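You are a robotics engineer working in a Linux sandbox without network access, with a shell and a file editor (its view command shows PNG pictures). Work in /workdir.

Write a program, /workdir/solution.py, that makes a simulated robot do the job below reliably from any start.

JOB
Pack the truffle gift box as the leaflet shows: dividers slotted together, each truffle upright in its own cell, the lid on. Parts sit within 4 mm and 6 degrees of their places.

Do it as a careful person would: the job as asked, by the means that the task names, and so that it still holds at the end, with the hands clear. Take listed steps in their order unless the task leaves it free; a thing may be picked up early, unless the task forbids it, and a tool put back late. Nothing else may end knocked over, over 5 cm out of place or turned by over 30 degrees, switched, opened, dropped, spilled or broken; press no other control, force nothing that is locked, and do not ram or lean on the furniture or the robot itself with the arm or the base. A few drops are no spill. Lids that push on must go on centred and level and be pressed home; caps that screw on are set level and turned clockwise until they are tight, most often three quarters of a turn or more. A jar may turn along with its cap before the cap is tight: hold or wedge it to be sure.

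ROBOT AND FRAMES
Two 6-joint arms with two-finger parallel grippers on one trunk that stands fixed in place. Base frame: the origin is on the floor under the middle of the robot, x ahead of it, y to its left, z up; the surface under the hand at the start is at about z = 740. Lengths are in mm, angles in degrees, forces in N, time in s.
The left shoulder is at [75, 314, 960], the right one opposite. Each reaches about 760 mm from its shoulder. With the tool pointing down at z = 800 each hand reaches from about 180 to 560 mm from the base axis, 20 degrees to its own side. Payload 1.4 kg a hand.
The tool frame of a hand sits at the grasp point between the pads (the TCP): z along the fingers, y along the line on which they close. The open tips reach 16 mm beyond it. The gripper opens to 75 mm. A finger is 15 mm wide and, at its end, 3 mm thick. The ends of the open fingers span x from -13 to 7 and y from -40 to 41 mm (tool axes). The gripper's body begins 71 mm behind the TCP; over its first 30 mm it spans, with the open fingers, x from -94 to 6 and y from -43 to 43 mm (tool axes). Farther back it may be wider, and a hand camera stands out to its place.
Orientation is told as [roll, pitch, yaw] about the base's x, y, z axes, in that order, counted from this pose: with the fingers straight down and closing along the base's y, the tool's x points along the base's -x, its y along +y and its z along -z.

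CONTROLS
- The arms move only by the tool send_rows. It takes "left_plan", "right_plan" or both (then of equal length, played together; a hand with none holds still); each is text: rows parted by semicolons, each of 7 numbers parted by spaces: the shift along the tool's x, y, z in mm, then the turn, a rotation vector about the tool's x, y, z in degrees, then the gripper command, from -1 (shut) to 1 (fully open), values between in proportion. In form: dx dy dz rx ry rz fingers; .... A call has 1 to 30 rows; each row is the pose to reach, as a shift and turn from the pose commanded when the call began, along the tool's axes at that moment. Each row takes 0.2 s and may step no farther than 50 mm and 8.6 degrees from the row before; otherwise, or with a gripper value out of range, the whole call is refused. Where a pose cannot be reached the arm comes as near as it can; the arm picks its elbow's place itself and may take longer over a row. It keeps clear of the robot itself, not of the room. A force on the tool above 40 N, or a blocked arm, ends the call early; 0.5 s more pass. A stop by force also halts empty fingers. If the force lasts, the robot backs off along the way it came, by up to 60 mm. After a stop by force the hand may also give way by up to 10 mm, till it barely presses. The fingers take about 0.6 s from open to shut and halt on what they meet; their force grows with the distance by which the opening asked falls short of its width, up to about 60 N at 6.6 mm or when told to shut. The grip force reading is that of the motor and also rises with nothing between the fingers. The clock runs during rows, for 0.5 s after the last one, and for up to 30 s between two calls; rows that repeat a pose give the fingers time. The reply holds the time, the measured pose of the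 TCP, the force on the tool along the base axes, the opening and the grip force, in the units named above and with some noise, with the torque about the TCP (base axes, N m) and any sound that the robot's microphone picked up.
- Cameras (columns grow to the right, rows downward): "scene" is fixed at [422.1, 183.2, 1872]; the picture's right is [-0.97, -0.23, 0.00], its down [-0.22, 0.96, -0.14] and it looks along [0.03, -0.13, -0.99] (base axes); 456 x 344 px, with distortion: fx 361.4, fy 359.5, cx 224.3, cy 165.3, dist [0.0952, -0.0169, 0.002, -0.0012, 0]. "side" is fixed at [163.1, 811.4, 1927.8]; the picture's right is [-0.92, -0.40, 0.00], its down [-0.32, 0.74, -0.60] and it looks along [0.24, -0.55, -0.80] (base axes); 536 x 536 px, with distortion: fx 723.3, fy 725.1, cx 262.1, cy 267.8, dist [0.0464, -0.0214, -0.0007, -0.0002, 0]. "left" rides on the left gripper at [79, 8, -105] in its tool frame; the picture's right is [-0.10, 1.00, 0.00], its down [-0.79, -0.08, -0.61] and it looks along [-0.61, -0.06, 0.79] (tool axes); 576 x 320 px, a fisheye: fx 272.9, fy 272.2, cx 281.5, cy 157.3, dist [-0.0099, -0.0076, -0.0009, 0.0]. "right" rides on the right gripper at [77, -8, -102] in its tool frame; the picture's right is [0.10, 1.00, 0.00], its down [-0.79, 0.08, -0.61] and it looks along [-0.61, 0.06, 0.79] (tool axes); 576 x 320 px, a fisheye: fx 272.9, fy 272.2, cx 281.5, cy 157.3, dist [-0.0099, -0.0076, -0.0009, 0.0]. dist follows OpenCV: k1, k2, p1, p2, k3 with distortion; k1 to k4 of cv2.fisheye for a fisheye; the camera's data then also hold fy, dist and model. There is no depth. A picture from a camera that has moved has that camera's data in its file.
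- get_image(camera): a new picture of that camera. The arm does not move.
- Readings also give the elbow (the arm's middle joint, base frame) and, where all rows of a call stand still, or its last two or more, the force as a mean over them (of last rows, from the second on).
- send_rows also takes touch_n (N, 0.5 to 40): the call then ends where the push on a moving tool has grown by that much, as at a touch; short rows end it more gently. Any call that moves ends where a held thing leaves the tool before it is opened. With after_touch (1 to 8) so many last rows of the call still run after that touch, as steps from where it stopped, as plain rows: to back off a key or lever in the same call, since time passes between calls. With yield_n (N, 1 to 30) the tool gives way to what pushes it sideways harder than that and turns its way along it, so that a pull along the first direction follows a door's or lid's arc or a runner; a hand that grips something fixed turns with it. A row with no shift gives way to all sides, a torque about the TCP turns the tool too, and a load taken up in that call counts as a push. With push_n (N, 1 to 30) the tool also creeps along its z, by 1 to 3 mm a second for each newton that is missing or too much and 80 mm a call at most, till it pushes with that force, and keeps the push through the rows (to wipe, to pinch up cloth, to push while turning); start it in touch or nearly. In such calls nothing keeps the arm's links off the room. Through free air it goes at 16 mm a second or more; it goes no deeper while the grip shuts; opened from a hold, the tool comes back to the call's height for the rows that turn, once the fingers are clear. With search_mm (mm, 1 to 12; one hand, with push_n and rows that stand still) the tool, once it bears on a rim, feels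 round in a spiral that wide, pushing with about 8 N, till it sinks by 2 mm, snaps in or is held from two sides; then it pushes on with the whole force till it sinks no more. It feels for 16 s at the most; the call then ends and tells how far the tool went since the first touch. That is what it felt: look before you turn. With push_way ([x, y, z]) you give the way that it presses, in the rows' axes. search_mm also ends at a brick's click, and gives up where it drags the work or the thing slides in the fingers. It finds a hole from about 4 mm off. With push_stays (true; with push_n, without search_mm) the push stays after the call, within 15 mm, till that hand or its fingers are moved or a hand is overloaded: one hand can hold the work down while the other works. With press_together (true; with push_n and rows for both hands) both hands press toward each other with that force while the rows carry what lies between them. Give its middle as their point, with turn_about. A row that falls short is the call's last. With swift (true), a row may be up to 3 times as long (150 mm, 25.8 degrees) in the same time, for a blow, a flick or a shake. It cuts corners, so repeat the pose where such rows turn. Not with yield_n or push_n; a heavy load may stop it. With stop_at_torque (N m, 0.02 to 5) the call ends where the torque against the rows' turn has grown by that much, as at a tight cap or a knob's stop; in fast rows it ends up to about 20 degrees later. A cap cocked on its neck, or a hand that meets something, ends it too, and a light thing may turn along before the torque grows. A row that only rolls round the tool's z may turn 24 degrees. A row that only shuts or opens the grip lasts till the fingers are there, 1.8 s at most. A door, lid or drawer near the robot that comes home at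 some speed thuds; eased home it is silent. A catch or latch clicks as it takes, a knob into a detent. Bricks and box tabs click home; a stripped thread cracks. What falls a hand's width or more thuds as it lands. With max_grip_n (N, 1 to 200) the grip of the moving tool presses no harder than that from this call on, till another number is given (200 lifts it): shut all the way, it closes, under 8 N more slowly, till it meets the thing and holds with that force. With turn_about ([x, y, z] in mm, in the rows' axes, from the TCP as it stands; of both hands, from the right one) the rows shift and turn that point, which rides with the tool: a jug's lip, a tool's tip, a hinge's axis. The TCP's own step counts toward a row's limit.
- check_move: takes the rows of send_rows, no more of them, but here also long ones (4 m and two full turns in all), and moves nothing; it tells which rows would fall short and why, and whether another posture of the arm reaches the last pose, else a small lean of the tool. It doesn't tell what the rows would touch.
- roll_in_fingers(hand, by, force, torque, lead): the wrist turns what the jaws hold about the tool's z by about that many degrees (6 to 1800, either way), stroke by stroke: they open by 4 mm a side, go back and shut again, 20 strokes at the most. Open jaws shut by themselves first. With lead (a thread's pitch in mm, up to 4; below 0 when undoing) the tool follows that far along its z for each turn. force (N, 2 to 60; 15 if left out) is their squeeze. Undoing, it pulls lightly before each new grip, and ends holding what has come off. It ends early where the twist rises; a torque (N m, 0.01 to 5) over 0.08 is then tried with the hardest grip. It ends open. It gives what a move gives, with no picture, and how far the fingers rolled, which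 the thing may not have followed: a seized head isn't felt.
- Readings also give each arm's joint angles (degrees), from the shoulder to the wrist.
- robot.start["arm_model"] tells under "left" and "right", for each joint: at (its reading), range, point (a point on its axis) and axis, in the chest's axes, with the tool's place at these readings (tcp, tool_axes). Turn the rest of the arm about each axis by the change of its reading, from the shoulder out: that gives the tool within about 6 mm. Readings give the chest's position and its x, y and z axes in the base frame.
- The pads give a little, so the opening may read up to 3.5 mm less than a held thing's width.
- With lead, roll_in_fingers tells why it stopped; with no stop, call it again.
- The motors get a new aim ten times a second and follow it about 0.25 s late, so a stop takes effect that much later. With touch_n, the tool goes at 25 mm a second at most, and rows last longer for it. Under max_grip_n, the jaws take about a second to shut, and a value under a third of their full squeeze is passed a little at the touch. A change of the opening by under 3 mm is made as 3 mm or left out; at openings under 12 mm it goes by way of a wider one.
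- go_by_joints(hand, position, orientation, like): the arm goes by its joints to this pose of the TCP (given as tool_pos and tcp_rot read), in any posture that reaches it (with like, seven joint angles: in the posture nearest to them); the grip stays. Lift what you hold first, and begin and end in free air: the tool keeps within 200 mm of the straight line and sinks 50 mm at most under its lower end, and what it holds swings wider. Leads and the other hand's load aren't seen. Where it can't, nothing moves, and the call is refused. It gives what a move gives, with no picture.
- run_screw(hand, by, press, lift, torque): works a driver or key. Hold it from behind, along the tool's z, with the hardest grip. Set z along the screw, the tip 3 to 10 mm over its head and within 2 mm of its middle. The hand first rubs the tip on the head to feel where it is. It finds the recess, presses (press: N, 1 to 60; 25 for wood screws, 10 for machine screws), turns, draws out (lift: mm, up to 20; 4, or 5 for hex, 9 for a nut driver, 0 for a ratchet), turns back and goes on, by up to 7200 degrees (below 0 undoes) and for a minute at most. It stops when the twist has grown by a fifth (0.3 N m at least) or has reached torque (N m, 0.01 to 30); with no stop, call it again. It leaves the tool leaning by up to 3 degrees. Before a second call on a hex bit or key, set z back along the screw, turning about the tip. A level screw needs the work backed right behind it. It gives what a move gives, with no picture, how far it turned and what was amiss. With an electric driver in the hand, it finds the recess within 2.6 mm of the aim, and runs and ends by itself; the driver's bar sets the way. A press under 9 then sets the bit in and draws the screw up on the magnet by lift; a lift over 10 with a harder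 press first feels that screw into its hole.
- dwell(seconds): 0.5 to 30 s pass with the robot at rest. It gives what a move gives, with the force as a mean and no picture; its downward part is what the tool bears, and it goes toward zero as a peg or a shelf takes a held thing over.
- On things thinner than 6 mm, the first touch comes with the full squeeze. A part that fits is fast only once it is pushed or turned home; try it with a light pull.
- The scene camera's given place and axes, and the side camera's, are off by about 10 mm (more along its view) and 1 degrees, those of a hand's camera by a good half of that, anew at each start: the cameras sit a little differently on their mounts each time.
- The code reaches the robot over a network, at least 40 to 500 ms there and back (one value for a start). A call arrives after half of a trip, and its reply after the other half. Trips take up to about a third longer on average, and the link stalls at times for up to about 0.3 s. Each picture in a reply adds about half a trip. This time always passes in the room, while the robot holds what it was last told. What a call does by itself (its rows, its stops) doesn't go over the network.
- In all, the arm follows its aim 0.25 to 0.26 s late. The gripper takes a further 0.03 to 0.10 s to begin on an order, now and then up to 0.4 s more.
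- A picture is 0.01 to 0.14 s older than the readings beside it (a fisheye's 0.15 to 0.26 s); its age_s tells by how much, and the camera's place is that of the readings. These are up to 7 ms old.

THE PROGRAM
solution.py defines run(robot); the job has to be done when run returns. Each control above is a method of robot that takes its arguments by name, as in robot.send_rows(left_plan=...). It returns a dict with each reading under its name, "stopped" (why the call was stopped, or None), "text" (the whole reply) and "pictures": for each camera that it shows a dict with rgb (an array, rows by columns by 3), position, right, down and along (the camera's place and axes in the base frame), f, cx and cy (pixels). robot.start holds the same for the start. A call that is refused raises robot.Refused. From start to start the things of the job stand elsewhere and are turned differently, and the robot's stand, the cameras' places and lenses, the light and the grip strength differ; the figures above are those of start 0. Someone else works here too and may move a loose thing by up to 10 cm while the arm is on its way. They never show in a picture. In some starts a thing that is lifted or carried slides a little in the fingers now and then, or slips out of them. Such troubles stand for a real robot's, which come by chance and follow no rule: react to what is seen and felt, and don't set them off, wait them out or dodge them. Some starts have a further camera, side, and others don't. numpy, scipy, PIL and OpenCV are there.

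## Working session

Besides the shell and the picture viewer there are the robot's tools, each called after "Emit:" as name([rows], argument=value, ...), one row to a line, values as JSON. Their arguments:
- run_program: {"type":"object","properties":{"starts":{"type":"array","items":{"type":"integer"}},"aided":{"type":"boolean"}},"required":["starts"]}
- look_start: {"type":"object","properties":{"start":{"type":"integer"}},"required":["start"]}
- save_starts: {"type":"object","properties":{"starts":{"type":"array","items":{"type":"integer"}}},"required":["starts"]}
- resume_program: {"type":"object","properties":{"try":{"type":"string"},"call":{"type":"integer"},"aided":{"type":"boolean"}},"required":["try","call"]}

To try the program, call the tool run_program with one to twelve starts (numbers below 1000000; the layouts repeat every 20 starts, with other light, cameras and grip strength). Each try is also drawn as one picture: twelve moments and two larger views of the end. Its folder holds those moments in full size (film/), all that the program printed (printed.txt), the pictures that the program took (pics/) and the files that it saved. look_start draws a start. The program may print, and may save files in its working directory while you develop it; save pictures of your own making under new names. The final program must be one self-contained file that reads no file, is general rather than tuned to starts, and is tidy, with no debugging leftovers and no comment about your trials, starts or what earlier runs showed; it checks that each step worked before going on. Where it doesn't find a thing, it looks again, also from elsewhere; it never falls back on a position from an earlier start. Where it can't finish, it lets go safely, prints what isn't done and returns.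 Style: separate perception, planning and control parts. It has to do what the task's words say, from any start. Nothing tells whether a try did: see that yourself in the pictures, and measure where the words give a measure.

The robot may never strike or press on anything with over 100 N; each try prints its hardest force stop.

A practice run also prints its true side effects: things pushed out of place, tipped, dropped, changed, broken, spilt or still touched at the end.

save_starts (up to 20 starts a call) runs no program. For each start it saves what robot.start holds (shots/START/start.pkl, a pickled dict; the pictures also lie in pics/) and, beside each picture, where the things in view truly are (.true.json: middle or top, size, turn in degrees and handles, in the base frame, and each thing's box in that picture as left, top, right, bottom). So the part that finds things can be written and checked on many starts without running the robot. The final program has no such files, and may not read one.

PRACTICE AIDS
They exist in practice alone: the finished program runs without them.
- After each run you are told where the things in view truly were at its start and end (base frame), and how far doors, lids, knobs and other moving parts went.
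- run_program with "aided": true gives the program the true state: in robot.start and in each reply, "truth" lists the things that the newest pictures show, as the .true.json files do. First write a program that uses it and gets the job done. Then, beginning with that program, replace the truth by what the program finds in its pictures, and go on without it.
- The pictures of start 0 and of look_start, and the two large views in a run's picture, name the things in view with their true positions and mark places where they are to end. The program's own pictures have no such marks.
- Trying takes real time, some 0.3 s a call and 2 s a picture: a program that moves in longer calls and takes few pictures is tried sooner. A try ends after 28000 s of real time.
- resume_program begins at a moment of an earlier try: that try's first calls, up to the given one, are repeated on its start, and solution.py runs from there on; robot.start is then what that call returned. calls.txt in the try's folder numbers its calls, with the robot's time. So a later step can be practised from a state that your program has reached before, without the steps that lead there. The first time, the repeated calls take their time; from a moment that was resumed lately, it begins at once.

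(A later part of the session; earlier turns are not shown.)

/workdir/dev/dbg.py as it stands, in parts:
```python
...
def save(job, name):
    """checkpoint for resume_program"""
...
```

Emit:
run_program(starts=[9001,9002,9003,9004,9005,9006,9007,9008,9009,9010])

```text
start 9001: the program ran to its end; ended at 989 s after 684 calls; force stops 0; side effects: none; picture: runs/096_start9001/film.png
truly, at the start (base frame, mm): gift box middle [564.0, -2.0, 759.0], turned -119.0 degrees; long divider middle [658.0, 350.0, 759.0], turned -90.0 degrees; long divider middle [698.0, 350.0, 759.0], turned -90.0 degrees; short divider middle [448.0, -275.0, 759.0], turned -90.0 degrees; short divider middle [483.0, -275.0, 759.0], turned -90.0 degrees; short divider middle [518.0, -275.0, 759.0], turned -90.0 degrees; carob truffle middle [468.0, 437.0, 763.0], turned -90.0 degrees; carob truffle middle [468.0, 379.0, 763.0], turned -90.0 degrees; carob truffle middle [468.0, 321.0, 763.0], turned -90.0 degrees; carob truffle middle [468.0, 263.0, 763.0], turned -90.0 degrees; coconut truffle middle [528.0, 437.0, 763.0], turned -90.0 degrees; coconut truffle middle [528.0, 379.0, 763.0], turned -90.0 degrees; coconut truffle middle [528.0, 321.0, 763.0], turned -90.0 degrees; coconut truffle middle [528.0, 263.0, 763.0], turned -90.0 degrees; raspberry truffle middle [588.0, 437.0, 763.0], turned -90.0 degrees; raspberry truffle middle [588.0, 379.0, 763.0], turned -90.0 degrees
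truly, at the end (base frame, mm): gift box middle [408.0, 10.0, 759.0], turned -89.0 degrees; long divider middle [387.0, 10.0, 756.0], turned -89.0 degrees; long divider middle [429.0, 11.0, 756.0], turned -89.0 degrees; short divider middle [408.0, 10.0, 756.0], turned -180.0 degrees; short divider middle [408.0, 53.0, 756.0], turned -179.0 degrees; short divider middle [409.0, -32.0, 756.0], turned -178.0 degrees; carob truffle middle [451.0, -52.0, 760.0], turned -122.0 degrees; carob truffle middle [450.0, 74.0, 760.0], turned -110.0 degrees; carob truffle middle [370.0, -51.0, 760.0], turned -99.0 degrees; carob truffle middle [364.0, 71.0, 760.0], turned -86.0 degrees; coconut truffle middle [449.0, -9.0, 760.0], turned -115.0 degrees; coconut truffle middle [367.0, 31.0, 760.0], turned -106.0 degrees; coconut truffle middle [408.0, -53.0, 760.0], turned 176.0 degrees; coconut truffle middle [407.0, 72.0, 760.0], turned -176.0 degrees; raspberry truffle middle [450.0, 33.0, 760.0], turned -111.0 degrees; raspberry truffle middle [365.0, -10.0, 760.0], turned -104.0 degrees

start 9002: the program ran to its end; ended at 978 s after 619 calls; force stops 0; side effects: none; picture: runs/096_start9002/film.png
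truly, at the start (base frame, mm): gift box middle [565.0, 20.0, 759.0], turned -83.0 degrees; long divider middle [658.0, 350.0, 759.0], turned -90.0 degrees; long divider middle [698.0, 350.0, 759.0], turned -90.0 degrees; short divider middle [448.0, -275.0, 759.0], turned -90.0 degrees; short divider middle [483.0, -275.0, 759.0], turned -90.0 degrees; short divider middle [518.0, -275.0, 759.0], turned -90.0 degrees; carob truffle middle [468.0, 437.0, 763.0], turned -90.0 degrees; carob truffle middle [468.0, 379.0, 763.0], turned -90.0 degrees; carob truffle middle [468.0, 321.0, 763.0], turned -90.0 degrees; carob truffle middle [468.0, 263.0, 763.0], turned -90.0 degrees; coconut truffle middle [528.0, 437.0, 763.0], turned -90.0 degrees; coconut truffle middle [528.0, 379.0, 763.0], turned -90.0 degrees; coconut truffle middle [528.0, 321.0, 763.0], turned -90.0 degrees; coconut truffle middle [528.0, 263.0, 763.0], turned -90.0 degrees; raspberry truffle middle [588.0, 437.0, 763.0], turned -90.0 degrees; raspberry truffle middle [588.0, 379.0, 763.0], turned -90.0 degrees
truly, at the end (base frame, mm): gift box middle [408.0, 18.0, 759.0], turned -89.0 degrees; long divider middle [430.0, 18.0, 756.0], turned -89.0 degrees; long divider middle [387.0, 17.0, 756.0], turned -89.0 degrees; short divider middle [409.0, 17.0, 756.0], turned -180.0 degrees; short divider middle [409.0, -25.0, 756.0], turned -179.0 degrees; short divider middle [408.0, 60.0, 756.0], turned -179.0 degrees; carob truffle middle [367.0, 80.0, 760.0], turned -117.0 degrees; carob truffle middle [366.0, -45.0, 760.0], turned -107.0 degrees; carob truffle middle [450.0, 82.0, 760.0], turned -95.0 degrees; carob truffle middle [452.0, -46.0, 760.0], turned -83.0 degrees; coconut truffle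 middle [366.0, 39.0, 760.0], turned -112.0 degrees; coconut truffle middle [449.0, -3.0, 760.0], turned -104.0 degrees; coconut truffle middle [408.0, 80.0, 760.0], turned 175.0 degrees; coconut truffle middle [408.0, -46.0, 760.0], turned -175.0 degrees; raspberry truffle middle [365.0, -3.0, 760.0], turned -109.0 degrees; raspberry truffle middle [449.0, 40.0, 760.0], turned -102.0 degrees

start 9003: the program ran to its end; ended at 839 s after 611 calls; force stops 0; side effects: none; picture: runs/096_start9003/film.png
truly, at the start (base frame, mm): gift box middle [548.0, 41.0, 759.0], turned -105.0 degrees; long divider middle [658.0, 350.0, 759.0], turned -90.0 degrees; long divider middle [698.0, 350.0, 759.0], turned -90.0 degrees; short divider middle [448.0, -275.0, 759.0], turned -90.0 degrees; short divider middle [483.0, -275.0, 759.0], turned -90.0 degrees; short divider middle [518.0, -275.0, 759.0], turned -90.0 degrees; carob truffle middle [468.0, 437.0, 763.0], turned -90.0 degrees; carob truffle middle [468.0, 379.0, 763.0], turned -90.0 degrees; carob truffle middle [468.0, 321.0, 763.0], turned -90.0 degrees; carob truffle middle [468.0, 263.0, 763.0], turned -90.0 degrees; coconut truffle middle [528.0, 437.0, 763.0], turned -90.0 degrees; coconut truffle middle [528.0, 379.0, 763.0], turned -90.0 degrees; coconut truffle middle [528.0, 321.0, 763.0], turned -90.0 degrees; coconut truffle middle [528.0, 263.0, 763.0], turned -90.0 degrees; raspberry truffle middle [588.0, 437.0, 763.0], turned -90.0 degrees; raspberry truffle middle [588.0, 379.0, 763.0], turned -90.0 degrees
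truly, at the end (base frame, mm): gift box middle [408.0, 13.0, 759.0], turned -88.0 degrees; long divider middle [387.0, 12.0, 756.0], turned -88.0 degrees; long divider middle [430.0, 14.0, 756.0], turned -88.0 degrees; short divider middle [408.0, 12.0, 756.0], turned -178.0 degrees; short divider middle [407.0, 55.0, 756.0], turned -177.0 degrees; short divider middle [410.0, -30.0, 756.0], turned -178.0 degrees; carob truffle middle [452.0, -48.0, 760.0], turned -118.0 degrees; carob truffle middle [449.0, 78.0, 760.0], turned -106.0 degrees; carob truffle middle [370.0, -51.0, 760.0], turned -94.0 degrees; carob truffle middle [367.0, 74.0, 760.0], turned -84.0 degrees; coconut truffle middle [452.0, -7.0, 760.0], turned -113.0 degrees; coconut truffle middle [367.0, 32.0, 760.0], turned -104.0 degrees; coconut truffle middle [410.0, -50.0, 760.0], turned 176.0 degrees; coconut truffle middle [406.0, 75.0, 760.0], turned -174.0 degrees; raspberry truffle middle [450.0, 35.0, 760.0], turned -109.0 degrees; raspberry truffle middle [368.0, -9.0, 760.0], turned -103.0 degrees

start 9004: the program ran to its end; ended at 878 s after 652 calls; force stops 0; side effects: none; picture: runs/096_start9004/film.png
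truly, at the start (base frame, mm): gift box middle [569.0, 76.0, 759.0], turned -87.0 degrees; long divider middle [658.0, 350.0, 759.0], turned -90.0 degrees; long divider middle [698.0, 350.0, 759.0], turned -90.0 degrees; short divider middle [448.0, -275.0, 759.0], turned -90.0 degrees; short divider middle [483.0, -275.0, 759.0], turned -90.0 degrees; short divider middle [518.0, -275.0, 759.0], turned -90.0 degrees; carob truffle middle [468.0, 437.0, 763.0], turned -90.0 degrees; carob truffle middle [468.0, 379.0, 763.0], turned -90.0 degrees; carob truffle middle [468.0, 321.0, 763.0], turned -90.0 degrees; carob truffle middle [468.0, 263.0, 763.0], turned -90.0 degrees; coconut truffle middle [528.0, 437.0, 763.0], turned -90.0 degrees; coconut truffle middle [528.0, 379.0, 763.0], turned -90.0 degrees; coconut truffle middle [528.0, 321.0, 763.0], turned -90.0 degrees; coconut truffle middle [528.0, 263.0, 763.0], turned -90.0 degrees; raspberry truffle middle [588.0, 437.0, 763.0], turned -90.0 degrees; raspberry truffle middle [588.0, 379.0, 763.0], turned -90.0 degrees
truly, at the end (base frame, mm): gift box middle [419.0, 21.0, 759.0], turned -85.0 degrees; long divider middle [441.0, 22.0, 756.0], turned -85.0 degrees; long divider middle [399.0, 19.0, 756.0], turned -85.0 degrees; short divider middle [420.0, 21.0, 756.0], turned -175.0 degrees; short divider middle [423.0, -22.0, 756.0], turned -175.0 degrees; short divider middle [416.0, 63.0, 756.0], turned -175.0 degrees; carob truffle middle [374.0, 81.0, 760.0], turned -114.0 degrees; carob truffle middle [385.0, -46.0, 760.0], turned -103.0 degrees; carob truffle middle [455.0, 87.0, 760.0], turned -91.0 degrees; carob truffle middle [467.0, -38.0, 760.0], turned -79.0 degrees; coconut truffle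 middle [377.0, 38.0, 760.0], turned -108.0 degrees; coconut truffle middle [463.0, 3.0, 760.0], turned -100.0 degrees; coconut truffle middle [415.0, 83.0, 760.0], turned 179.0 degrees; coconut truffle middle [425.0, -41.0, 760.0], turned -170.0 degrees; raspberry truffle middle [380.0, -4.0, 760.0], turned -104.0 degrees; raspberry truffle middle [460.0, 46.0, 760.0], turned -99.0 degrees

start 9005: the program ran to its end; ended at 1053 s after 635 calls; force stops 0; side effects: none; picture: runs/096_start9005/film.png
truly, at the start (base frame, mm): gift box middle [584.0, 2.0, 759.0], turned -65.0 degrees; long divider middle [649.0, 358.0, 759.0], turned -90.0 degrees; long divider middle [689.0, 358.0, 759.0], turned -90.0 degrees; short divider middle [448.0, -275.0, 759.0], turned -90.0 degrees; short divider middle [483.0, -275.0, 759.0], turned -90.0 degrees; short divider middle [518.0, -275.0, 759.0], turned -90.0 degrees; carob truffle middle [459.0, 446.0, 763.0], turned -90.0 degrees; carob truffle middle [459.0, 388.0, 763.0], turned -90.0 degrees; carob truffle middle [458.0, 330.0, 763.0], turned -90.0 degrees; carob truffle middle [458.0, 272.0, 763.0], turned -90.0 degrees; coconut truffle middle [519.0, 445.0, 763.0], turned -90.0 degrees; coconut truffle middle [519.0, 387.0, 763.0], turned -90.0 degrees; coconut truffle middle [518.0, 329.0, 763.0], turned -90.0 degrees; coconut truffle middle [518.0, 271.0, 763.0], turned -90.0 degrees; raspberry truffle middle [579.0, 445.0, 763.0], turned -90.0 degrees; raspberry truffle middle [579.0, 387.0, 763.0], turned -90.0 degrees
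truly, at the end (base frame, mm): gift box middle [405.0, 13.0, 759.0], turned -89.0 degrees; long divider middle [426.0, 13.0, 756.0], turned -89.0 degrees; long divider middle [384.0, 13.0, 756.0], turned -89.0 degrees; short divider middle [405.0, 13.0, 756.0], turned 180.0 degrees; short divider middle [405.0, -30.0, 756.0], turned -180.0 degrees; short divider middle [404.0, 55.0, 756.0], turned -178.0 degrees; carob truffle middle [364.0, 77.0, 760.0], turned -120.0 degrees; carob truffle middle [365.0, -50.0, 760.0], turned -110.0 degrees; carob truffle middle [446.0, 76.0, 760.0], turned -99.0 degrees; carob truffle middle [449.0, -49.0, 760.0], turned -89.0 degrees; coconut truffle middle [364.0, 34.0, 760.0], turned -115.0 degrees; coconut truffle middle [446.0, -8.0, 760.0], turned -107.0 degrees; coconut truffle middle [405.0, 76.0, 760.0], turned 171.0 degrees; coconut truffle middle [405.0, -52.0, 760.0], turned -177.0 degrees; raspberry truffle middle [363.0, -8.0, 760.0], turned -111.0 degrees; raspberry truffle middle [447.0, 35.0, 760.0], turned -104.0 degrees

start 9006: the program ran to its end; ended at 412 s after 194 calls; force stops 0; side effects: none; picture: runs/096_start9006/film.png
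truly, at the start (base frame, mm): gift box middle [566.0, -10.0, 759.0], turned -113.0 degrees; long divider middle [658.0, 350.0, 759.0], turned -90.0 degrees; long divider middle [698.0, 350.0, 759.0], turned -90.0 degrees; short divider middle [448.0, -275.0, 759.0], turned -90.0 degrees; short divider middle [483.0, -275.0, 759.0], turned -90.0 degrees; short divider middle [518.0, -275.0, 759.0], turned -90.0 degrees; carob truffle middle [468.0, 437.0, 763.0], turned -90.0 degrees; carob truffle middle [468.0, 379.0, 763.0], turned -90.0 degrees; carob truffle middle [468.0, 321.0, 763.0], turned -90.0 degrees; carob truffle middle [468.0, 263.0, 763.0], turned -90.0 degrees; coconut truffle middle [528.0, 437.0, 763.0], turned -90.0 degrees; coconut truffle middle [528.0, 379.0, 763.0], turned -90.0 degrees; coconut truffle middle [528.0, 321.0, 763.0], turned -90.0 degrees; coconut truffle middle [528.0, 263.0, 763.0], turned -90.0 degrees; raspberry truffle middle [588.0, 437.0, 763.0], turned -90.0 degrees; raspberry truffle middle [588.0, 379.0, 763.0], turned -90.0 degrees
truly, at the end (base frame, mm): gift box middle [409.0, 7.0, 759.0], turned -87.0 degrees; long divider middle [658.0, 350.0, 759.0], turned -90.0 degrees; long divider middle [698.0, 350.0, 759.0], turned -90.0 degrees; short divider middle [448.0, -275.0, 759.0], turned -90.0 degrees; short divider middle [483.0, -275.0, 759.0], turned -90.0 degrees; short divider middle [518.0, -275.0, 759.0], turned -90.0 degrees; carob truffle middle [468.0, 437.0, 763.0], turned -90.0 degrees; carob truffle middle [468.0, 379.0, 763.0], turned -90.0 degrees; carob truffle middle [468.0, 321.0, 763.0], turned -90.0 degrees; carob truffle middle [468.0, 263.0, 763.0], turned -90.0 degrees; coconut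 truffle middle [528.0, 437.0, 763.0], turned -90.0 degrees; coconut truffle middle [528.0, 379.0, 763.0], turned -90.0 degrees; coconut truffle middle [528.0, 321.0, 763.0], turned -90.0 degrees; coconut truffle middle [528.0, 263.0, 763.0], turned -90.0 degrees; raspberry truffle middle [588.0, 437.0, 763.0], turned -90.0 degrees; raspberry truffle middle [588.0, 379.0, 763.0], turned -90.0 degrees
Trouble (place a long divider): lost sight of the long divider
Trouble (place a long divider): can't find a long divider
Trouble (place a long divider): can't find a long divider
Trouble (place a long divider): can't find a long divider
Trouble (place a long divider): can't find a long divider
Trouble (place a long divider): can't find a long divider
Trouble (place a long divider): can't find a long divider
Not done: place a long divider
Not done: place a long divider
Not done: place a short divider
Not done: place a short divider
Not done: place a short divider
Not done: place a carob truffle
Not done: place a carob truffle
Not done: place a carob truffle
Not done: place a carob truffle
Not done: place a coconut truffle
Not done: place a coconut truffle
Not done: place a coconut truffle
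Not done: place a coconut truffle
Not done: place a raspberry truffle
Not done: place a raspberry truffle
Not done: place a raspberry truffle
Not done: place a raspberry truffle
Not done: push the left tray back
Not done: push the right tray back
Not done: check the truffles
Not done: match the arms
Not done: put the lid on
Not done: check the truffles under the lid

start 9007: the program ran to its end; ended at 878 s after 637 calls; force stops 0; side effects: none; picture: runs/096_start9007/film.png
truly, at the start (base frame, mm): gift box middle [568.0, -18.0, 759.0], turned -79.0 degrees; long divider middle [658.0, 350.0, 759.0], turned -90.0 degrees; long divider middle [698.0, 350.0, 759.0], turned -90.0 degrees; short divider middle [448.0, -275.0, 759.0], turned -90.0 degrees; short divider middle [483.0, -275.0, 759.0], turned -90.0 degrees; short divider middle [518.0, -275.0, 759.0], turned -90.0 degrees; carob truffle middle [468.0, 437.0, 763.0], turned -90.0 degrees; carob truffle middle [468.0, 379.0, 763.0], turned -90.0 degrees; carob truffle middle [468.0, 321.0, 763.0], turned -90.0 degrees; carob truffle middle [468.0, 263.0, 763.0], turned -90.0 degrees; coconut truffle middle [528.0, 437.0, 763.0], turned -90.0 degrees; coconut truffle middle [528.0, 379.0, 763.0], turned -90.0 degrees; coconut truffle middle [528.0, 321.0, 763.0], turned -90.0 degrees; coconut truffle middle [528.0, 263.0, 763.0], turned -90.0 degrees; raspberry truffle middle [588.0, 437.0, 763.0], turned -90.0 degrees; raspberry truffle middle [588.0, 379.0, 763.0], turned -90.0 degrees
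truly, at the end (base frame, mm): gift box middle [406.0, 16.0, 759.0], turned -88.0 degrees; long divider middle [427.0, 17.0, 756.0], turned -88.0 degrees; long divider middle [385.0, 15.0, 756.0], turned -88.0 degrees; short divider middle [406.0, 16.0, 756.0], turned -179.0 degrees; short divider middle [408.0, -27.0, 756.0], turned -178.0 degrees; short divider middle [405.0, 58.0, 756.0], turned -178.0 degrees; carob truffle middle [362.0, 78.0, 760.0], turned -118.0 degrees; carob truffle middle [367.0, -48.0, 760.0], turned -106.0 degrees; carob truffle middle [446.0, 81.0, 760.0], turned -95.0 degrees; carob truffle middle [451.0, -45.0, 760.0], turned -83.0 degrees; coconut truffle middle [363.0, 36.0, 760.0], turned -111.0 degrees; coconut truffle middle [449.0, -4.0, 760.0], turned -103.0 degrees; coconut truffle middle [404.0, 78.0, 760.0], turned 175.0 degrees; coconut truffle middle [409.0, -46.0, 760.0], turned -173.0 degrees; raspberry truffle middle [364.0, -5.0, 760.0], turned -108.0 degrees; raspberry truffle middle [447.0, 39.0, 760.0], turned -101.0 degrees

start 9008: the program ran to its end; ended at 1031 s after 660 calls; force stops 0; side effects: none; picture: runs/096_start9008/film.png
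truly, at the start (base frame, mm): gift box middle [546.0, 52.0, 759.0], turned -80.0 degrees; long divider middle [653.0, 345.0, 759.0], turned -92.0 degrees; long divider middle [693.0, 344.0, 759.0], turned -92.0 degrees; short divider middle [448.0, -275.0, 759.0], turned -90.0 degrees; short divider middle [483.0, -275.0, 759.0], turned -90.0 degrees; short divider middle [518.0, -275.0, 759.0], turned -90.0 degrees; carob truffle middle [466.0, 438.0, 763.0], turned -92.0 degrees; carob truffle middle [464.0, 380.0, 763.0], turned -92.0 degrees; carob truffle middle [462.0, 322.0, 763.0], turned -92.0 degrees; carob truffle middle [461.0, 264.0, 763.0], turned -92.0 degrees; coconut truffle middle [526.0, 436.0, 763.0], turned -92.0 degrees; coconut truffle middle [524.0, 378.0, 763.0], turned -92.0 degrees; coconut truffle middle [522.0, 320.0, 763.0], turned -92.0 degrees; coconut truffle middle [521.0, 262.0, 763.0], turned -92.0 degrees; raspberry truffle middle [586.0, 434.0, 763.0], turned -92.0 degrees; raspberry truffle middle [584.0, 376.0, 763.0], turned -92.0 degrees
truly, at the end (base frame, mm): gift box middle [404.0, 18.0, 759.0], turned -92.0 degrees; long divider middle [425.0, 17.0, 756.0], turned -92.0 degrees; long divider middle [383.0, 18.0, 756.0], turned -92.0 degrees; short divider middle [404.0, 17.0, 756.0], turned 178.0 degrees; short divider middle [402.0, -25.0, 756.0], turned 178.0 degrees; short divider middle [406.0, 59.0, 756.0], turned 179.0 degrees; carob truffle middle [365.0, 82.0, 760.0], turned -124.0 degrees; carob truffle middle [361.0, -45.0, 760.0], turned -110.0 degrees; carob truffle middle [449.0, 81.0, 760.0], turned -103.0 degrees; carob truffle middle [442.0, -47.0, 760.0], turned -87.0 degrees; coconut truffle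 middle [365.0, 40.0, 760.0], turned -117.0 degrees; coconut truffle middle [444.0, -4.0, 760.0], turned -108.0 degrees; coconut truffle middle [406.0, 80.0, 760.0], turned 171.0 degrees; coconut truffle middle [401.0, -44.0, 760.0], turned -178.0 degrees; raspberry truffle middle [361.0, -2.0, 760.0], turned -113.0 degrees; raspberry truffle middle [445.0, 37.0, 760.0], turned -106.0 degrees

start 9009: the program ran to its end; ended at 987 s after 667 calls; force stops 0; side effects: none; picture: runs/096_start9009/film.png
truly, at the start (base frame, mm): gift box middle [569.0, 27.0, 759.0], turned -61.0 degrees; long divider middle [658.0, 350.0, 759.0], turned -90.0 degrees; long divider middle [698.0, 350.0, 759.0], turned -90.0 degrees; short divider middle [448.0, -275.0, 759.0], turned -90.0 degrees; short divider middle [483.0, -275.0, 759.0], turned -90.0 degrees; short divider middle [518.0, -275.0, 759.0], turned -90.0 degrees; carob truffle middle [468.0, 437.0, 763.0], turned -90.0 degrees; carob truffle middle [468.0, 379.0, 763.0], turned -90.0 degrees; carob truffle middle [468.0, 321.0, 763.0], turned -90.0 degrees; carob truffle middle [468.0, 263.0, 763.0], turned -90.0 degrees; coconut truffle middle [528.0, 437.0, 763.0], turned -90.0 degrees; coconut truffle middle [528.0, 379.0, 763.0], turned -90.0 degrees; coconut truffle middle [528.0, 321.0, 763.0], turned -90.0 degrees; coconut truffle middle [528.0, 263.0, 763.0], turned -90.0 degrees; raspberry truffle middle [588.0, 437.0, 763.0], turned -90.0 degrees; raspberry truffle middle [588.0, 379.0, 763.0], turned -90.0 degrees
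truly, at the end (base frame, mm): gift box middle [414.0, 29.0, 759.0], turned -87.0 degrees; long divider middle [435.0, 30.0, 756.0], turned -87.0 degrees; long divider middle [393.0, 28.0, 756.0], turned -87.0 degrees; short divider middle [414.0, 29.0, 756.0], turned -178.0 degrees; short divider middle [417.0, -14.0, 756.0], turned -177.0 degrees; short divider middle [411.0, 72.0, 756.0], turned -177.0 degrees; carob truffle middle [369.0, 90.0, 760.0], turned -112.0 degrees; carob truffle middle [377.0, -35.0, 760.0], turned -102.0 degrees; carob truffle middle [453.0, 96.0, 760.0], turned -90.0 degrees; carob truffle middle [460.0, -31.0, 760.0], turned -78.0 degrees; coconut truffle middle [372.0, 48.0, 760.0], turned -108.0 degrees; coconut truffle middle [459.0, 11.0, 760.0], turned -99.0 degrees; coconut truffle middle [410.0, 92.0, 760.0], turned -180.0 degrees; coconut truffle middle [418.0, -35.0, 760.0], turned -170.0 degrees; raspberry truffle middle [374.0, 6.0, 760.0], turned -104.0 degrees; raspberry truffle middle [456.0, 53.0, 760.0], turned -102.0 degrees

start 9010: the program ran to its end; ended at 1063 s after 653 calls; force stops 0; side effects: none; picture: runs/096_start9010/film.png
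truly, at the start (base frame, mm): gift box middle [564.0, 57.0, 759.0], turned -99.0 degrees; long divider middle [658.0, 350.0, 759.0], turned -90.0 degrees; long divider middle [698.0, 350.0, 759.0], turned -90.0 degrees; short divider middle [448.0, -275.0, 759.0], turned -90.0 degrees; short divider middle [483.0, -275.0, 759.0], turned -90.0 degrees; short divider middle [518.0, -275.0, 759.0], turned -90.0 degrees; carob truffle middle [468.0, 437.0, 763.0], turned -90.0 degrees; carob truffle middle [468.0, 379.0, 763.0], turned -90.0 degrees; carob truffle middle [468.0, 321.0, 763.0], turned -90.0 degrees; carob truffle middle [468.0, 263.0, 763.0], turned -90.0 degrees; coconut truffle middle [528.0, 437.0, 763.0], turned -90.0 degrees; coconut truffle middle [528.0, 379.0, 763.0], turned -90.0 degrees; coconut truffle middle [528.0, 321.0, 763.0], turned -90.0 degrees; coconut truffle middle [528.0, 263.0, 763.0], turned -90.0 degrees; raspberry truffle middle [588.0, 437.0, 763.0], turned -90.0 degrees; raspberry truffle middle [588.0, 379.0, 763.0], turned -90.0 degrees
truly, at the end (base frame, mm): gift box middle [408.0, 14.0, 759.0], turned -91.0 degrees; long divider middle [387.0, 15.0, 756.0], turned -91.0 degrees; long divider middle [429.0, 14.0, 756.0], turned -91.0 degrees; short divider middle [408.0, 14.0, 756.0], turned 178.0 degrees; short divider middle [408.0, 56.0, 756.0], turned 179.0 degrees; short divider middle [407.0, -28.0, 756.0], turned 180.0 degrees; carob truffle middle [449.0, -50.0, 760.0], turned -121.0 degrees; carob truffle middle [451.0, 77.0, 760.0], turned -106.0 degrees; carob truffle middle [366.0, -48.0, 760.0], turned -97.0 degrees; carob truffle middle [370.0, 76.0, 760.0], turned -85.0 degrees; coconut truffle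 middle [450.0, -8.0, 760.0], turned -114.0 degrees; coconut truffle middle [368.0, 36.0, 760.0], turned -106.0 degrees; coconut truffle middle [407.0, -48.0, 760.0], turned 174.0 degrees; coconut truffle middle [408.0, 76.0, 760.0], turned -176.0 degrees; raspberry truffle middle [450.0, 35.0, 760.0], turned -111.0 degrees; raspberry truffle middle [366.0, -5.0, 760.0], turned -104.0 degrees
```

```bash
cd /workdir && ls runs/096_start9006 runs/096_start9006/pics | head -90 | tr '\n' ' '; sed -n 1,400p src/50_survey.py | sed -n 1,175p
```

```text
runs/096_start9006: calls.txt film film.png pics printed.txt solution.py  runs/096_start9006/pics: 000_left.json 000_left.png 000_right.json 000_right.png 000_scene.json 000_scene.png 000_side.json 000_side.png 004_right.json 004_right.png 007_right.json 007_right.png 009_right.json 009_right.png 014_left.json 014_left.png 016_left.json 016_left.png 019_left.json 019_left.png 020_scene.json 020_scene.png 023_left.json 023_left.png 025_left.json 025_left.png 026_left.json 026_left.png 029_left.json 029_left.png 038_left.json 038_left.png 040_left.json 040_left.png 043_left.json 043_left.png 045_left.json 045_left.png 049_right.json 049_right.png 050_right.json 050_right.png 053_right.json 053_right.png 055_right.json 055_right.png 059_left.json 059_left.png 062_left.json 062_left.png 064_left.json 064_left.png 067_left.json 067_left.png 069_left.json 069_left.png 070_left.json 070_left.png 073_left.json 073_left.png 074_left.json 074_left.png 076_left.json 076_left.png 079_left.json 079_left.png 080_left.json 080_left.png 083_scene.json 083_scene.png 086_left.json 086_left.png 088_left.json 088_left.png 091_left.json 091_left.png 093_left.json 093_left.png 096_left.json 096_left.png 098_left.json 

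FLAVOURS = ("carob", "coconut", "raspberry")
GRID_STEP = 2.5
CLEARLY = 0.08   # by how much a lying truffle has to fit the views better than a standing one

# Colours against the trays' grey, as the logarithms of red over green, blue over green, and green.
MATERIALS = {"carob": (0.33, -0.18, -0.75), "coconut": (0.05, -0.04, 0.05), "raspberry": (0.62, 0.17, -0.55),
             "cup": (0.18, -0.13, -1.45), "pale wood": (0.2, -0.26, -0.35), "wood": (0.28, -0.45, -0.45),
             "gold": (0.28, -1.0, -0.55)}
CUP = list(MATERIALS).index("cup")


def directions(count):
    """Unit vectors, spread evenly all round."""
    z = 1 - (2 * np.arange(count) + 1) / count
    angles = np.arange(count) * np.pi * (3 - np.sqrt(5))
    return np.stack([np.sqrt(1 - z * z) * np.cos(angles), np.sqrt(1 - z * z) * np.sin(angles), z], 1)


ALL_ROUND = directions(400)


def level_grid(half_length, half_width, z):
    steps = [np.arange(-half, half, GRID_STEP) for half in (half_length, half_width)]
    return np.stack(np.meshgrid(*steps, [z]), -1)[:, :, 0]


def within(points, size, margin=0.0):
    return np.all(np.abs(points[..., :2]) < size[:2] + margin, -1)


def tray_grid(margin):
    """Points on a tray and on the table round it, in the tray's frame."""
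    grid = level_grid(*TRAY_SIZE[:2] + margin, 0.0)
    grid[within(grid, TRAY_SIZE), 2] = TRAY_SIZE[2]
    return grid


def clear_of(points, site, other, size, margin):
    """Of these points in the site's frame, those that lie outside the other site."""
    return points[~within(apply(inverse(other.pose) @ site.pose, points), size, margin)]


def tray_colour(views):
    """The tray's own colour: the commonest tint on it, which neither shadows, glare nor the things on it shift."""
    colours = np.vstack([colours[shown] for colours, shown in (view.sample(tray_grid(-5)[::6, ::6]) for view in views)])
    colours = colours[colours.max(1) < 245] + 1
    if len(colours) < 20:
        return views[0].grey
    tints = np.log(colours / colours[:, 1:2])
    alike = np.array([np.linalg.norm(tints - tint, axis=1) < 0.06 for tint in tints])
    plain = alike[alike.sum(1).argmax()]
    return np.exp(np.median(tints[plain], 0)) * np.median(colours[plain, 1])


def materials(view, points):
    """For each point, 1 for the material that its colour is nearest to; all 0 where it doesn't show."""
    colours, shown = view.sample(points)
    red, green, blue = np.moveaxis(np.log(colours / view.grey + 0.03), -1, 0)
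    away = np.stack([red - green, blue - green, green], -1)[..., None, :] - list(MATERIALS.values())
    return np.eye(len(MATERIALS))[np.linalg.norm(away * (1, 1, 0.12), axis=-1).argmin(-1)] * shown[..., None]


def colour_votes(site, views, truffle):
    """For each point all round a truffle's ball, how much the views vote for each material."""
    normals, votes = rotate(truffle.place, ALL_ROUND), 0.0
    points = apply(truffle.place, Truffle.CENTRE) + TRUFFLE_RADIUS * normals
    for view in views:
        eye = view.pose[:3, 3]
        facing = (unit(eye - points) * normals).sum(1)
        votes += (facing * (facing > 0.35) * ~site.hides(points, eye, truffle))[:, None] * materials(view, points)
    return votes


def colour_fit(votes, shape):
    """For each flavour, the share of the votes that agree with a truffle in this stance."""
    sweet = ALL_ROUND @ shape.axis > -0.15
    return (votes[sweet, :CUP].sum(0) + votes[~sweet, CUP].sum()) / max(votes.sum(), 1)


def flavour(site, views, truffle):
    """A truffle's kind by its colour; None if mostly something else shows there. Cups often look like carob."""
    votes = colour_votes(site, views, truffle).sum(0)
    best = (votes[:len(FLAVOURS)] * (0.4, 1, 1)).argmax()
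    note("flavour", FLAVOURS[best], float(votes[:CUP + 1].sum() / max(votes.sum(), 1)), votes)
    return FLAVOURS[best] if votes[:CUP + 1].sum() > 0.5 * votes.sum() and votes[best] > 8 else None


def as_toppled(site, views, truffle, support):
    """The upright truffle laid over, and how much of that outline shows, if that fits the views clearly better; else None.

    Where the cup's colour shows tells the most. The outline counts too, but little in a cell, which hides most of it.
    """
    weight = 0.1 if site.shape is BOX and any(in_cell(truffle, cell) for cell in CELLS) else 1.0
    votes = colour_votes(site, views, truffle)
    upright = colour_fit(votes, TRUFFLE).max() + weight * support
    options = []
    for shape in sorted(TOPPLED, key=lambda shape: -colour_fit(votes, shape).max())[:12]:
        if colour_fit(votes, shape).max() + weight > upright + CLEARLY:
            guess = Thing("truffle", shape, truffle.place)
            shown = site.fit(guess, views)
            agreement = colour_fit(colour_votes(site, views, guess), shape)
            guess.kind = FLAVOURS[agreement.argmax()]
            options.append((agreement.max() + weight * shown - upright, guess, shown))
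    gain, *best = max(options, key=lambda option: option[0], default=(0, None))
    note("stance", float(support), float(gain), weight)
    return best if gain > CLEARLY and votes.sum() > 25 else None


def add_truffle(site, views, place, spread, least, least_toppled):
    """Adds a truffle to the site's list if one shows near this place, with at least that share of its outline."""
    truffle = Thing("truffle", TRUFFLE, place)
    support = site.fit(truffle, views, (spread, spread, 1))
    truffle.kind = flavour(site, views, truffle)
    if not truffle.kind:
        return False
    toppled = as_toppled(site, views, truffle, support)
    if toppled:
        (truffle, support), least = toppled, least_toppled
    if support > least:
        site.things.append(truffle)
    return support > least


def truffle_scores(site, views, feet):
    """How much the views look as if a truffle were on each of these points, 0 to 1: by its ball, or by that and its cup."""
    total, count = 0.0, 0.0
    for view in views:
        eye, T = view.pose[:3, 3], inverse(view.pose)
        ball = [part[:, 3:-2] for part in Truffle.rims(feet + Truffle.CENTRE, eye, 18)]
        points, tangents = map(np.hstack, zip(ball, Truffle.cups(feet, eye, 5)))
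        at, normals = view.outline(apply(T, points), rotate(T, tangents))
        crowns = feet + Truffle.CENTRE + (0, 0, 8)
        telling = view.telling(at) * ~site.hides(crowns, eye)[:, None]
        sweet = ~materials(view, crowns)[:, CUP + 1:].any(1, keepdims=True)
        total += view.edge_response(at, normals, False, 2) * (telling > 0) * sweet
        count += telling
    least = min(1.6, 0.7 * len(views))
    return np.max([total[:, :n].mean(1) / np.maximum(count[:, :n].mean(1), least) for n in (ball[0].shape[1], None)], 0)


def find_truffles(site, views, feet, least):
    """Adds to the site's list the truffles that stand or lie on any of these points."""
    scores = np.concatenate([truffle_scores(site, views, part) for part in np.array_split(feet, 14)])
    for _ in range(30):
        best = scores.argmax()
        if scores[best] < 0.3:
            break
        note("peak", float(scores[best]), feet[best])
        found = add_truffle(site, views, pose(feet[best]), 2, least, 0.8)
        scores[np.linalg.norm(feet - feet[best], axis=1) < TRUFFLE_RADIUS * (1.7 if found else 0.7)] = 0


def survey_tray(tray, views, box, lid):
    """Lists the dividers and the truffles on the tray and next to it.

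    The tray's rim alone may leave a view some pixels off, so the things first found serve to align the views anew.
    """
    grey = tray_colour(views)
    for _ in range(2):
        for view in views:
            view.grey = grey
            if tray.truffles:
                tray.align(view)
        tray.things = []
        find_dividers(tray, views)
        feet = clear_of(clear_of(tray_grid(40).reshape(-1, 3), tray, box, BOX_SIZE, 5), tray, lid, LID_SIZE, 5)
        for card in tray.things:
            feet = feet[~within(apply(inverse(card.place), feet), np.array([card.shape.half + 5, TRUFFLE_RADIUS - 2]))]
        find_truffles(tray, views, feet, 0.6)
        if not tray.truffles:
            break
```

View /workdir/runs/096_start9006/film.png

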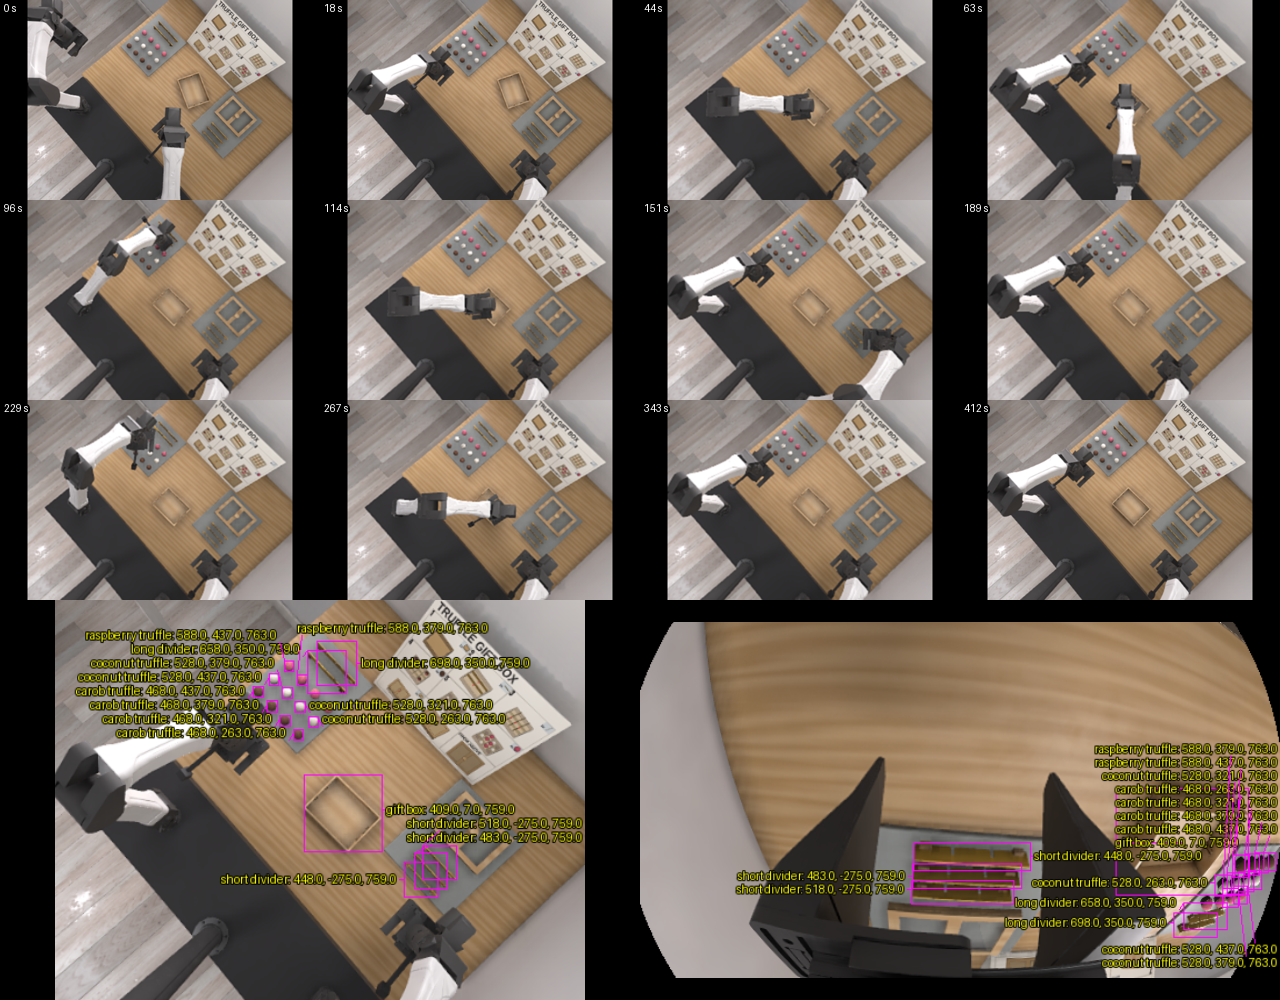

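```bash
cd /workdir && sed -n 175,335p src/50_survey.py; python - <<'E'
from PIL import Image
d='runs/096_start9006/pics/'
names=['059','062','064','067','069','070','073','074','076','079','080','096']
im=Image.new('RGB',(576*3,320*4))
for k,n in enumerate(names): im.paste(Image.open(d+n+'_left.png'),(576*(k%3),320*(k//3)))
im.save('/tmp/a.png')
E
sed -n 55,85p runs/096_start9006/calls.txt | cut -c1-120
```

```text
def survey_box(box, views, trays):
    """Lists anew the truffles in the box's cells, on top of them, and on the table round the box."""
    box.things = [thing for thing in box.things if thing not in box.truffles or any(in_cell(thing, cell) for cell in CELLS)]
    feet = level_grid(*BOX_SIZE[:2] + (170, 110), 0.0).reshape(-1, 3)
    for site, size, margin in [(box, BOX_SIZE, 10)] + [(tray, TRAY_SIZE, 0) for tray in trays]:
        feet = clear_of(feet, box, site, size, margin)
    find_truffles(box, views, np.vstack([feet, level_grid(*BOX_SIZE[:2] - 15, RIB_TOP).reshape(-1, 3)]), 0.72)
    for cell in CELLS:
        check_cell(box, views, cell)


def in_cell(thing, cell):
    return thing.kind in FLAVOURS and np.linalg.norm(thing.place[:3, 3] - cell[:3, 3]) < 12


def check_cell(box, views, cell):
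    """Lists anew what is in the cell. A truffle that still stands there keeps its kind."""
    known = next((thing for thing in box.things if in_cell(thing, cell)), None)
    box.things = [thing for thing in box.things if thing is not known]
    support = box.fit(known, views, (3, 3, 1)) if known and known.shape is TRUFFLE else 0
    if support > 0.3 and flavour(box, views, known) and not as_toppled(box, views, known, support):
        box.things.append(known)
    else:
        add_truffle(box, views, cell, 3, 0.3, 0.35)


def find_seated(box, views, kind, place):
    """Adds a divider to the box's list if it shows at its place there."""
    thing = Thing(kind, SEATED[kind], place)
    shows = box.fit(thing, views, (0.5, 1, 0.5)) > 0.5
    if shows:
        box.things.append(Thing(kind, thing.shape, place))
    return shows


def gold_on_grey(view, points):
    """How much these points look like gold card on a tray, 0 to 1."""
    return np.clip((yellowness(view.sample(points)[0]) - yellowness(view.grey) - 0.06) / 0.12, 0, 1)


def gold_anywhere(view, points):
    return np.clip((view.golden.colours(view.pixels(apply(inverse(view.pose), points)))[..., 0] - DULL) / 70, 0, 1)


def gold_map(views, grid, heights, gold_at):
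    """How gold it looks at these heights over each point of the grid."""
    columns = grid[:, :, None] + np.outer(heights, UP)
    shown = [view.sample(columns)[1] for view in views]
    gold = sum((gold_at(view, columns) * seen).mean(-1) for view, seen in zip(views, shown))
    return (gold / np.maximum(sum(seen.mean(-1) for seen in shown), 0.8)).astype(np.float32)


def gold_bars(gold, grid, least):
    """The straight gold lines in such a map, the clearest first, as (score, pose of the middle, length)."""
    yaws = np.arange(0, 180, 3.0)
    half = int(SHORT_DIVIDER.half / GRID_STEP)
    bar = np.zeros((2 * half + 1,) * 2, np.float32)
    bar[half] = 1 / len(bar)
    bars = [cv2.warpAffine(bar, cv2.getRotationMatrix2D((half, half), -yaw, 1), bar.shape) for yaw in yaws]
    for _ in range(8):
        scores = np.array([cv2.filter2D(gold, -1, bar, borderType=cv2.BORDER_CONSTANT) for bar in bars])
        k, row, column = np.unravel_index(scores.argmax(), scores.shape)
        if scores[k, row, column] < least:
            break
        place = flat_pose(*grid[row, column], yaws[k])
        along, across = np.moveaxis(apply(inverse(place), grid)[..., :2], -1, 0)
        strip = (np.abs(across) < 4) & (np.abs(along) < 125) & (gold > 0.6 * scores[k, row, column])
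        first, last = np.percentile(along[strip], (2, 98))
        gold[(np.abs(across) < 25) & (np.abs(along) < 125)] = 0
        note("bar", float(scores[k, row, column]), place[:3, 3], yaws[k], float(last - first))
        yield scores[k, row, column], place @ shift((first + last) / 2), last - first


def find_dividers(tray, views):
    """Adds to the tray's list the dividers that stand upright on it."""
    grid = tray_grid(0)
    for score, place, length in gold_bars(gold_map(views, grid, (3, 7, 11, 15, 19), gold_on_grey), grid, 0.33):
        kind = "long divider" if length > 127 else "short divider"
        thing = Thing(kind, UPRIGHT[kind], place)
        if length > 90 and score + tray.fit(thing, views, (5, 1.5, 1)) > 1:
            tray.things.append(thing)


def parts_of(sites, frame=np.eye(4)):
    """These sites and all on them, as (shape, pose in the frame)."""
    return [(shape, inverse(frame) @ site.pose @ T)
            for site in sites for shape, T in [(site.shape, np.eye(4))] + site.parts()]


def without_cards(views, site, sites):
    """The views, which are posed on the site, with the dividers that these sites list left out."""
    cards = [(shape, T) for shape, T in parts_of(sites, site.pose) if isinstance(shape, (Divider, Seated))]
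    for view, (shape, T) in product(views, cards):
        low, high = np.add(shape.blocks[0], [[-3], [3]])
        view.hide(apply(inverse(view.pose) @ T, np.array(list(product(*np.linspace(low, high, 4).T)))), 2)
    return views


def spot_card(site, views):
    """Roughly where the middle of a dropped card is, on or near the site; None if none shows."""
    half, heights = (TRAY_SIZE[:2] + (40, 170), (5, 12, 19)) if site.shape is TRAY else (BOX_SIZE[:2] + 90, (8, 20, 35, 50))
    grids = [level_grid(*half, z) for z in heights]
    bars = [next(gold_bars(gold_map(views, grid, (-2, 2), gold_anywhere), grid, 0.4), (0, None)) for grid in grids]
    return max(bars, key=lambda bar: bar[0])[1]


def depth_in_ground(shape, middle, others):
    """How far a card with its middle in this pose reaches into the table or a tray."""
    rims = [(x, 0, z * CARD_HEIGHT) for x in np.linspace(-shape.half, shape.half, 9) for z in (-0.5, 0.5)]
    points = apply(middle, np.array(rims))
    ground = np.zeros(len(points))
    for T in (T for other, T in others if other is TRAY):
        ground[np.all(np.abs(apply(inverse(T), points)[:, :2]) < TRAY_SIZE[:2] - 5, 1)] = TRAY_SIZE[2]
    return max((ground - points[:, 2]).max(), 0)


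def fit_dropped(views, shape, middle, others):
    """Fits a card that may stand, lean or lie about there; returns how much of it the views confirm, and its pose.

    Lean and height are hard to tell apart, so a pose that reaches into the ground counts for less.
    """
    def prepared(T, spread):
        foot = shift(z=-CARD_HEIGHT / 2)
        return Fit([(view.golden, visible_edges([(shape, T @ foot)], view.pose[:3, 3], others).moved(inverse(T)),
                     lambda x, back=inverse(view.pose): back @ T @ twist(x)) for view in views], spread, slack=1.75)

    def lifted(T):
        return shift(z=depth_in_ground(shape, T, others)) @ T

    results = []
    for lean in range(-90, 90, 30):
        T = shift(z=1) @ lifted(middle @ turn(x=lean))
        T = T @ twist(prepared(T, (15, 6, 6, 12, 4, 4)).search(draws=3000, finalists=4).x)
        for _ in range(2):
            T = lifted(T)
            fit = prepared(T, (4, 2, 2, 6, 1.5, 1.5)).refine((4, 3, 2))
            T = T @ twist(fit.x)
        note("dropped", lean, float(fit.quality), float(fit.support), T[:3, 3], heading(T), float(lean_of(T)), fit=fit)
        score = fit.support - 0.04 * max(depth_in_ground(shape, T, others) - 1.5, 0)
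        results.append((score, lifted(T) @ turn(x=180 * (T[2, 2] < 0)) @ shift(z=-CARD_HEIGHT / 2)))
    return max(results, key=lambda result: result[0])


def notch_contrast(views, shape, T):
    """How clearly a card's slots show where this pose has them."""
    points, total = shape.notches[:, None] + np.outer((-7, 7, *range(-3, 4)), (1, 0, 0)), 0.0
    for view in views:
        colours, shown = view.sample(apply(T, points))
        against_flanks = np.linalg.norm(colours[:, 2:, None] - colours[:, None, :2], axis=-1).min(-1)
        total += against_flanks.max(1) @ shown.all(1)
    note("notches", float(total))
    return total


def find_dropped(views, kind, middle, others):
    """The card that is about there, or None. Of one that lies, its slots tell which edge is its top."""
    support, T = fit_dropped(views, Dropped(UPRIGHT[kind]), middle, others)
    if abs(lean_of(T)) > STEEPEST:
        T = max((T, T @ shift(z=CARD_HEIGHT) @ turn(x=180)), key=lambda T: notch_contrast(views, UPRIGHT[kind], T))
    return Thing(kind, UPRIGHT[kind], T) if support > 0.6 else None
55 93.6 s send_rows
56 93.7 s get_image
57 94.3 s get_image
58 96.4 s send_rows
59 96.6 s get_image
60 97.2 s get_image
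61 99.3 s send_rows
62 99.5 s get_image
63 101.7 s send_rows
64 101.9 s get_image
65 102.5 s get_image
66 107.8 s send_rows
67 108.0 s get_image
68 114.0 s send_rows
69 114.2 s get_image
70 116.9 s send_rows
71 117.0 s get_image
72 120.7 s send_rows
73 120.8 s get_image
74 125.1 s send_rows
75 125.2 s get_image
76 129.0 s send_rows
77 129.1 s get_image
78 132.8 s send_rows
79 132.9 s get_image
80 141.9 s send_rows
81 144.6 s send_rows
82 144.7 s get_image
83 147.8 s send_rows
84 148.0 s get_image
85 151.0 s send_rows
```

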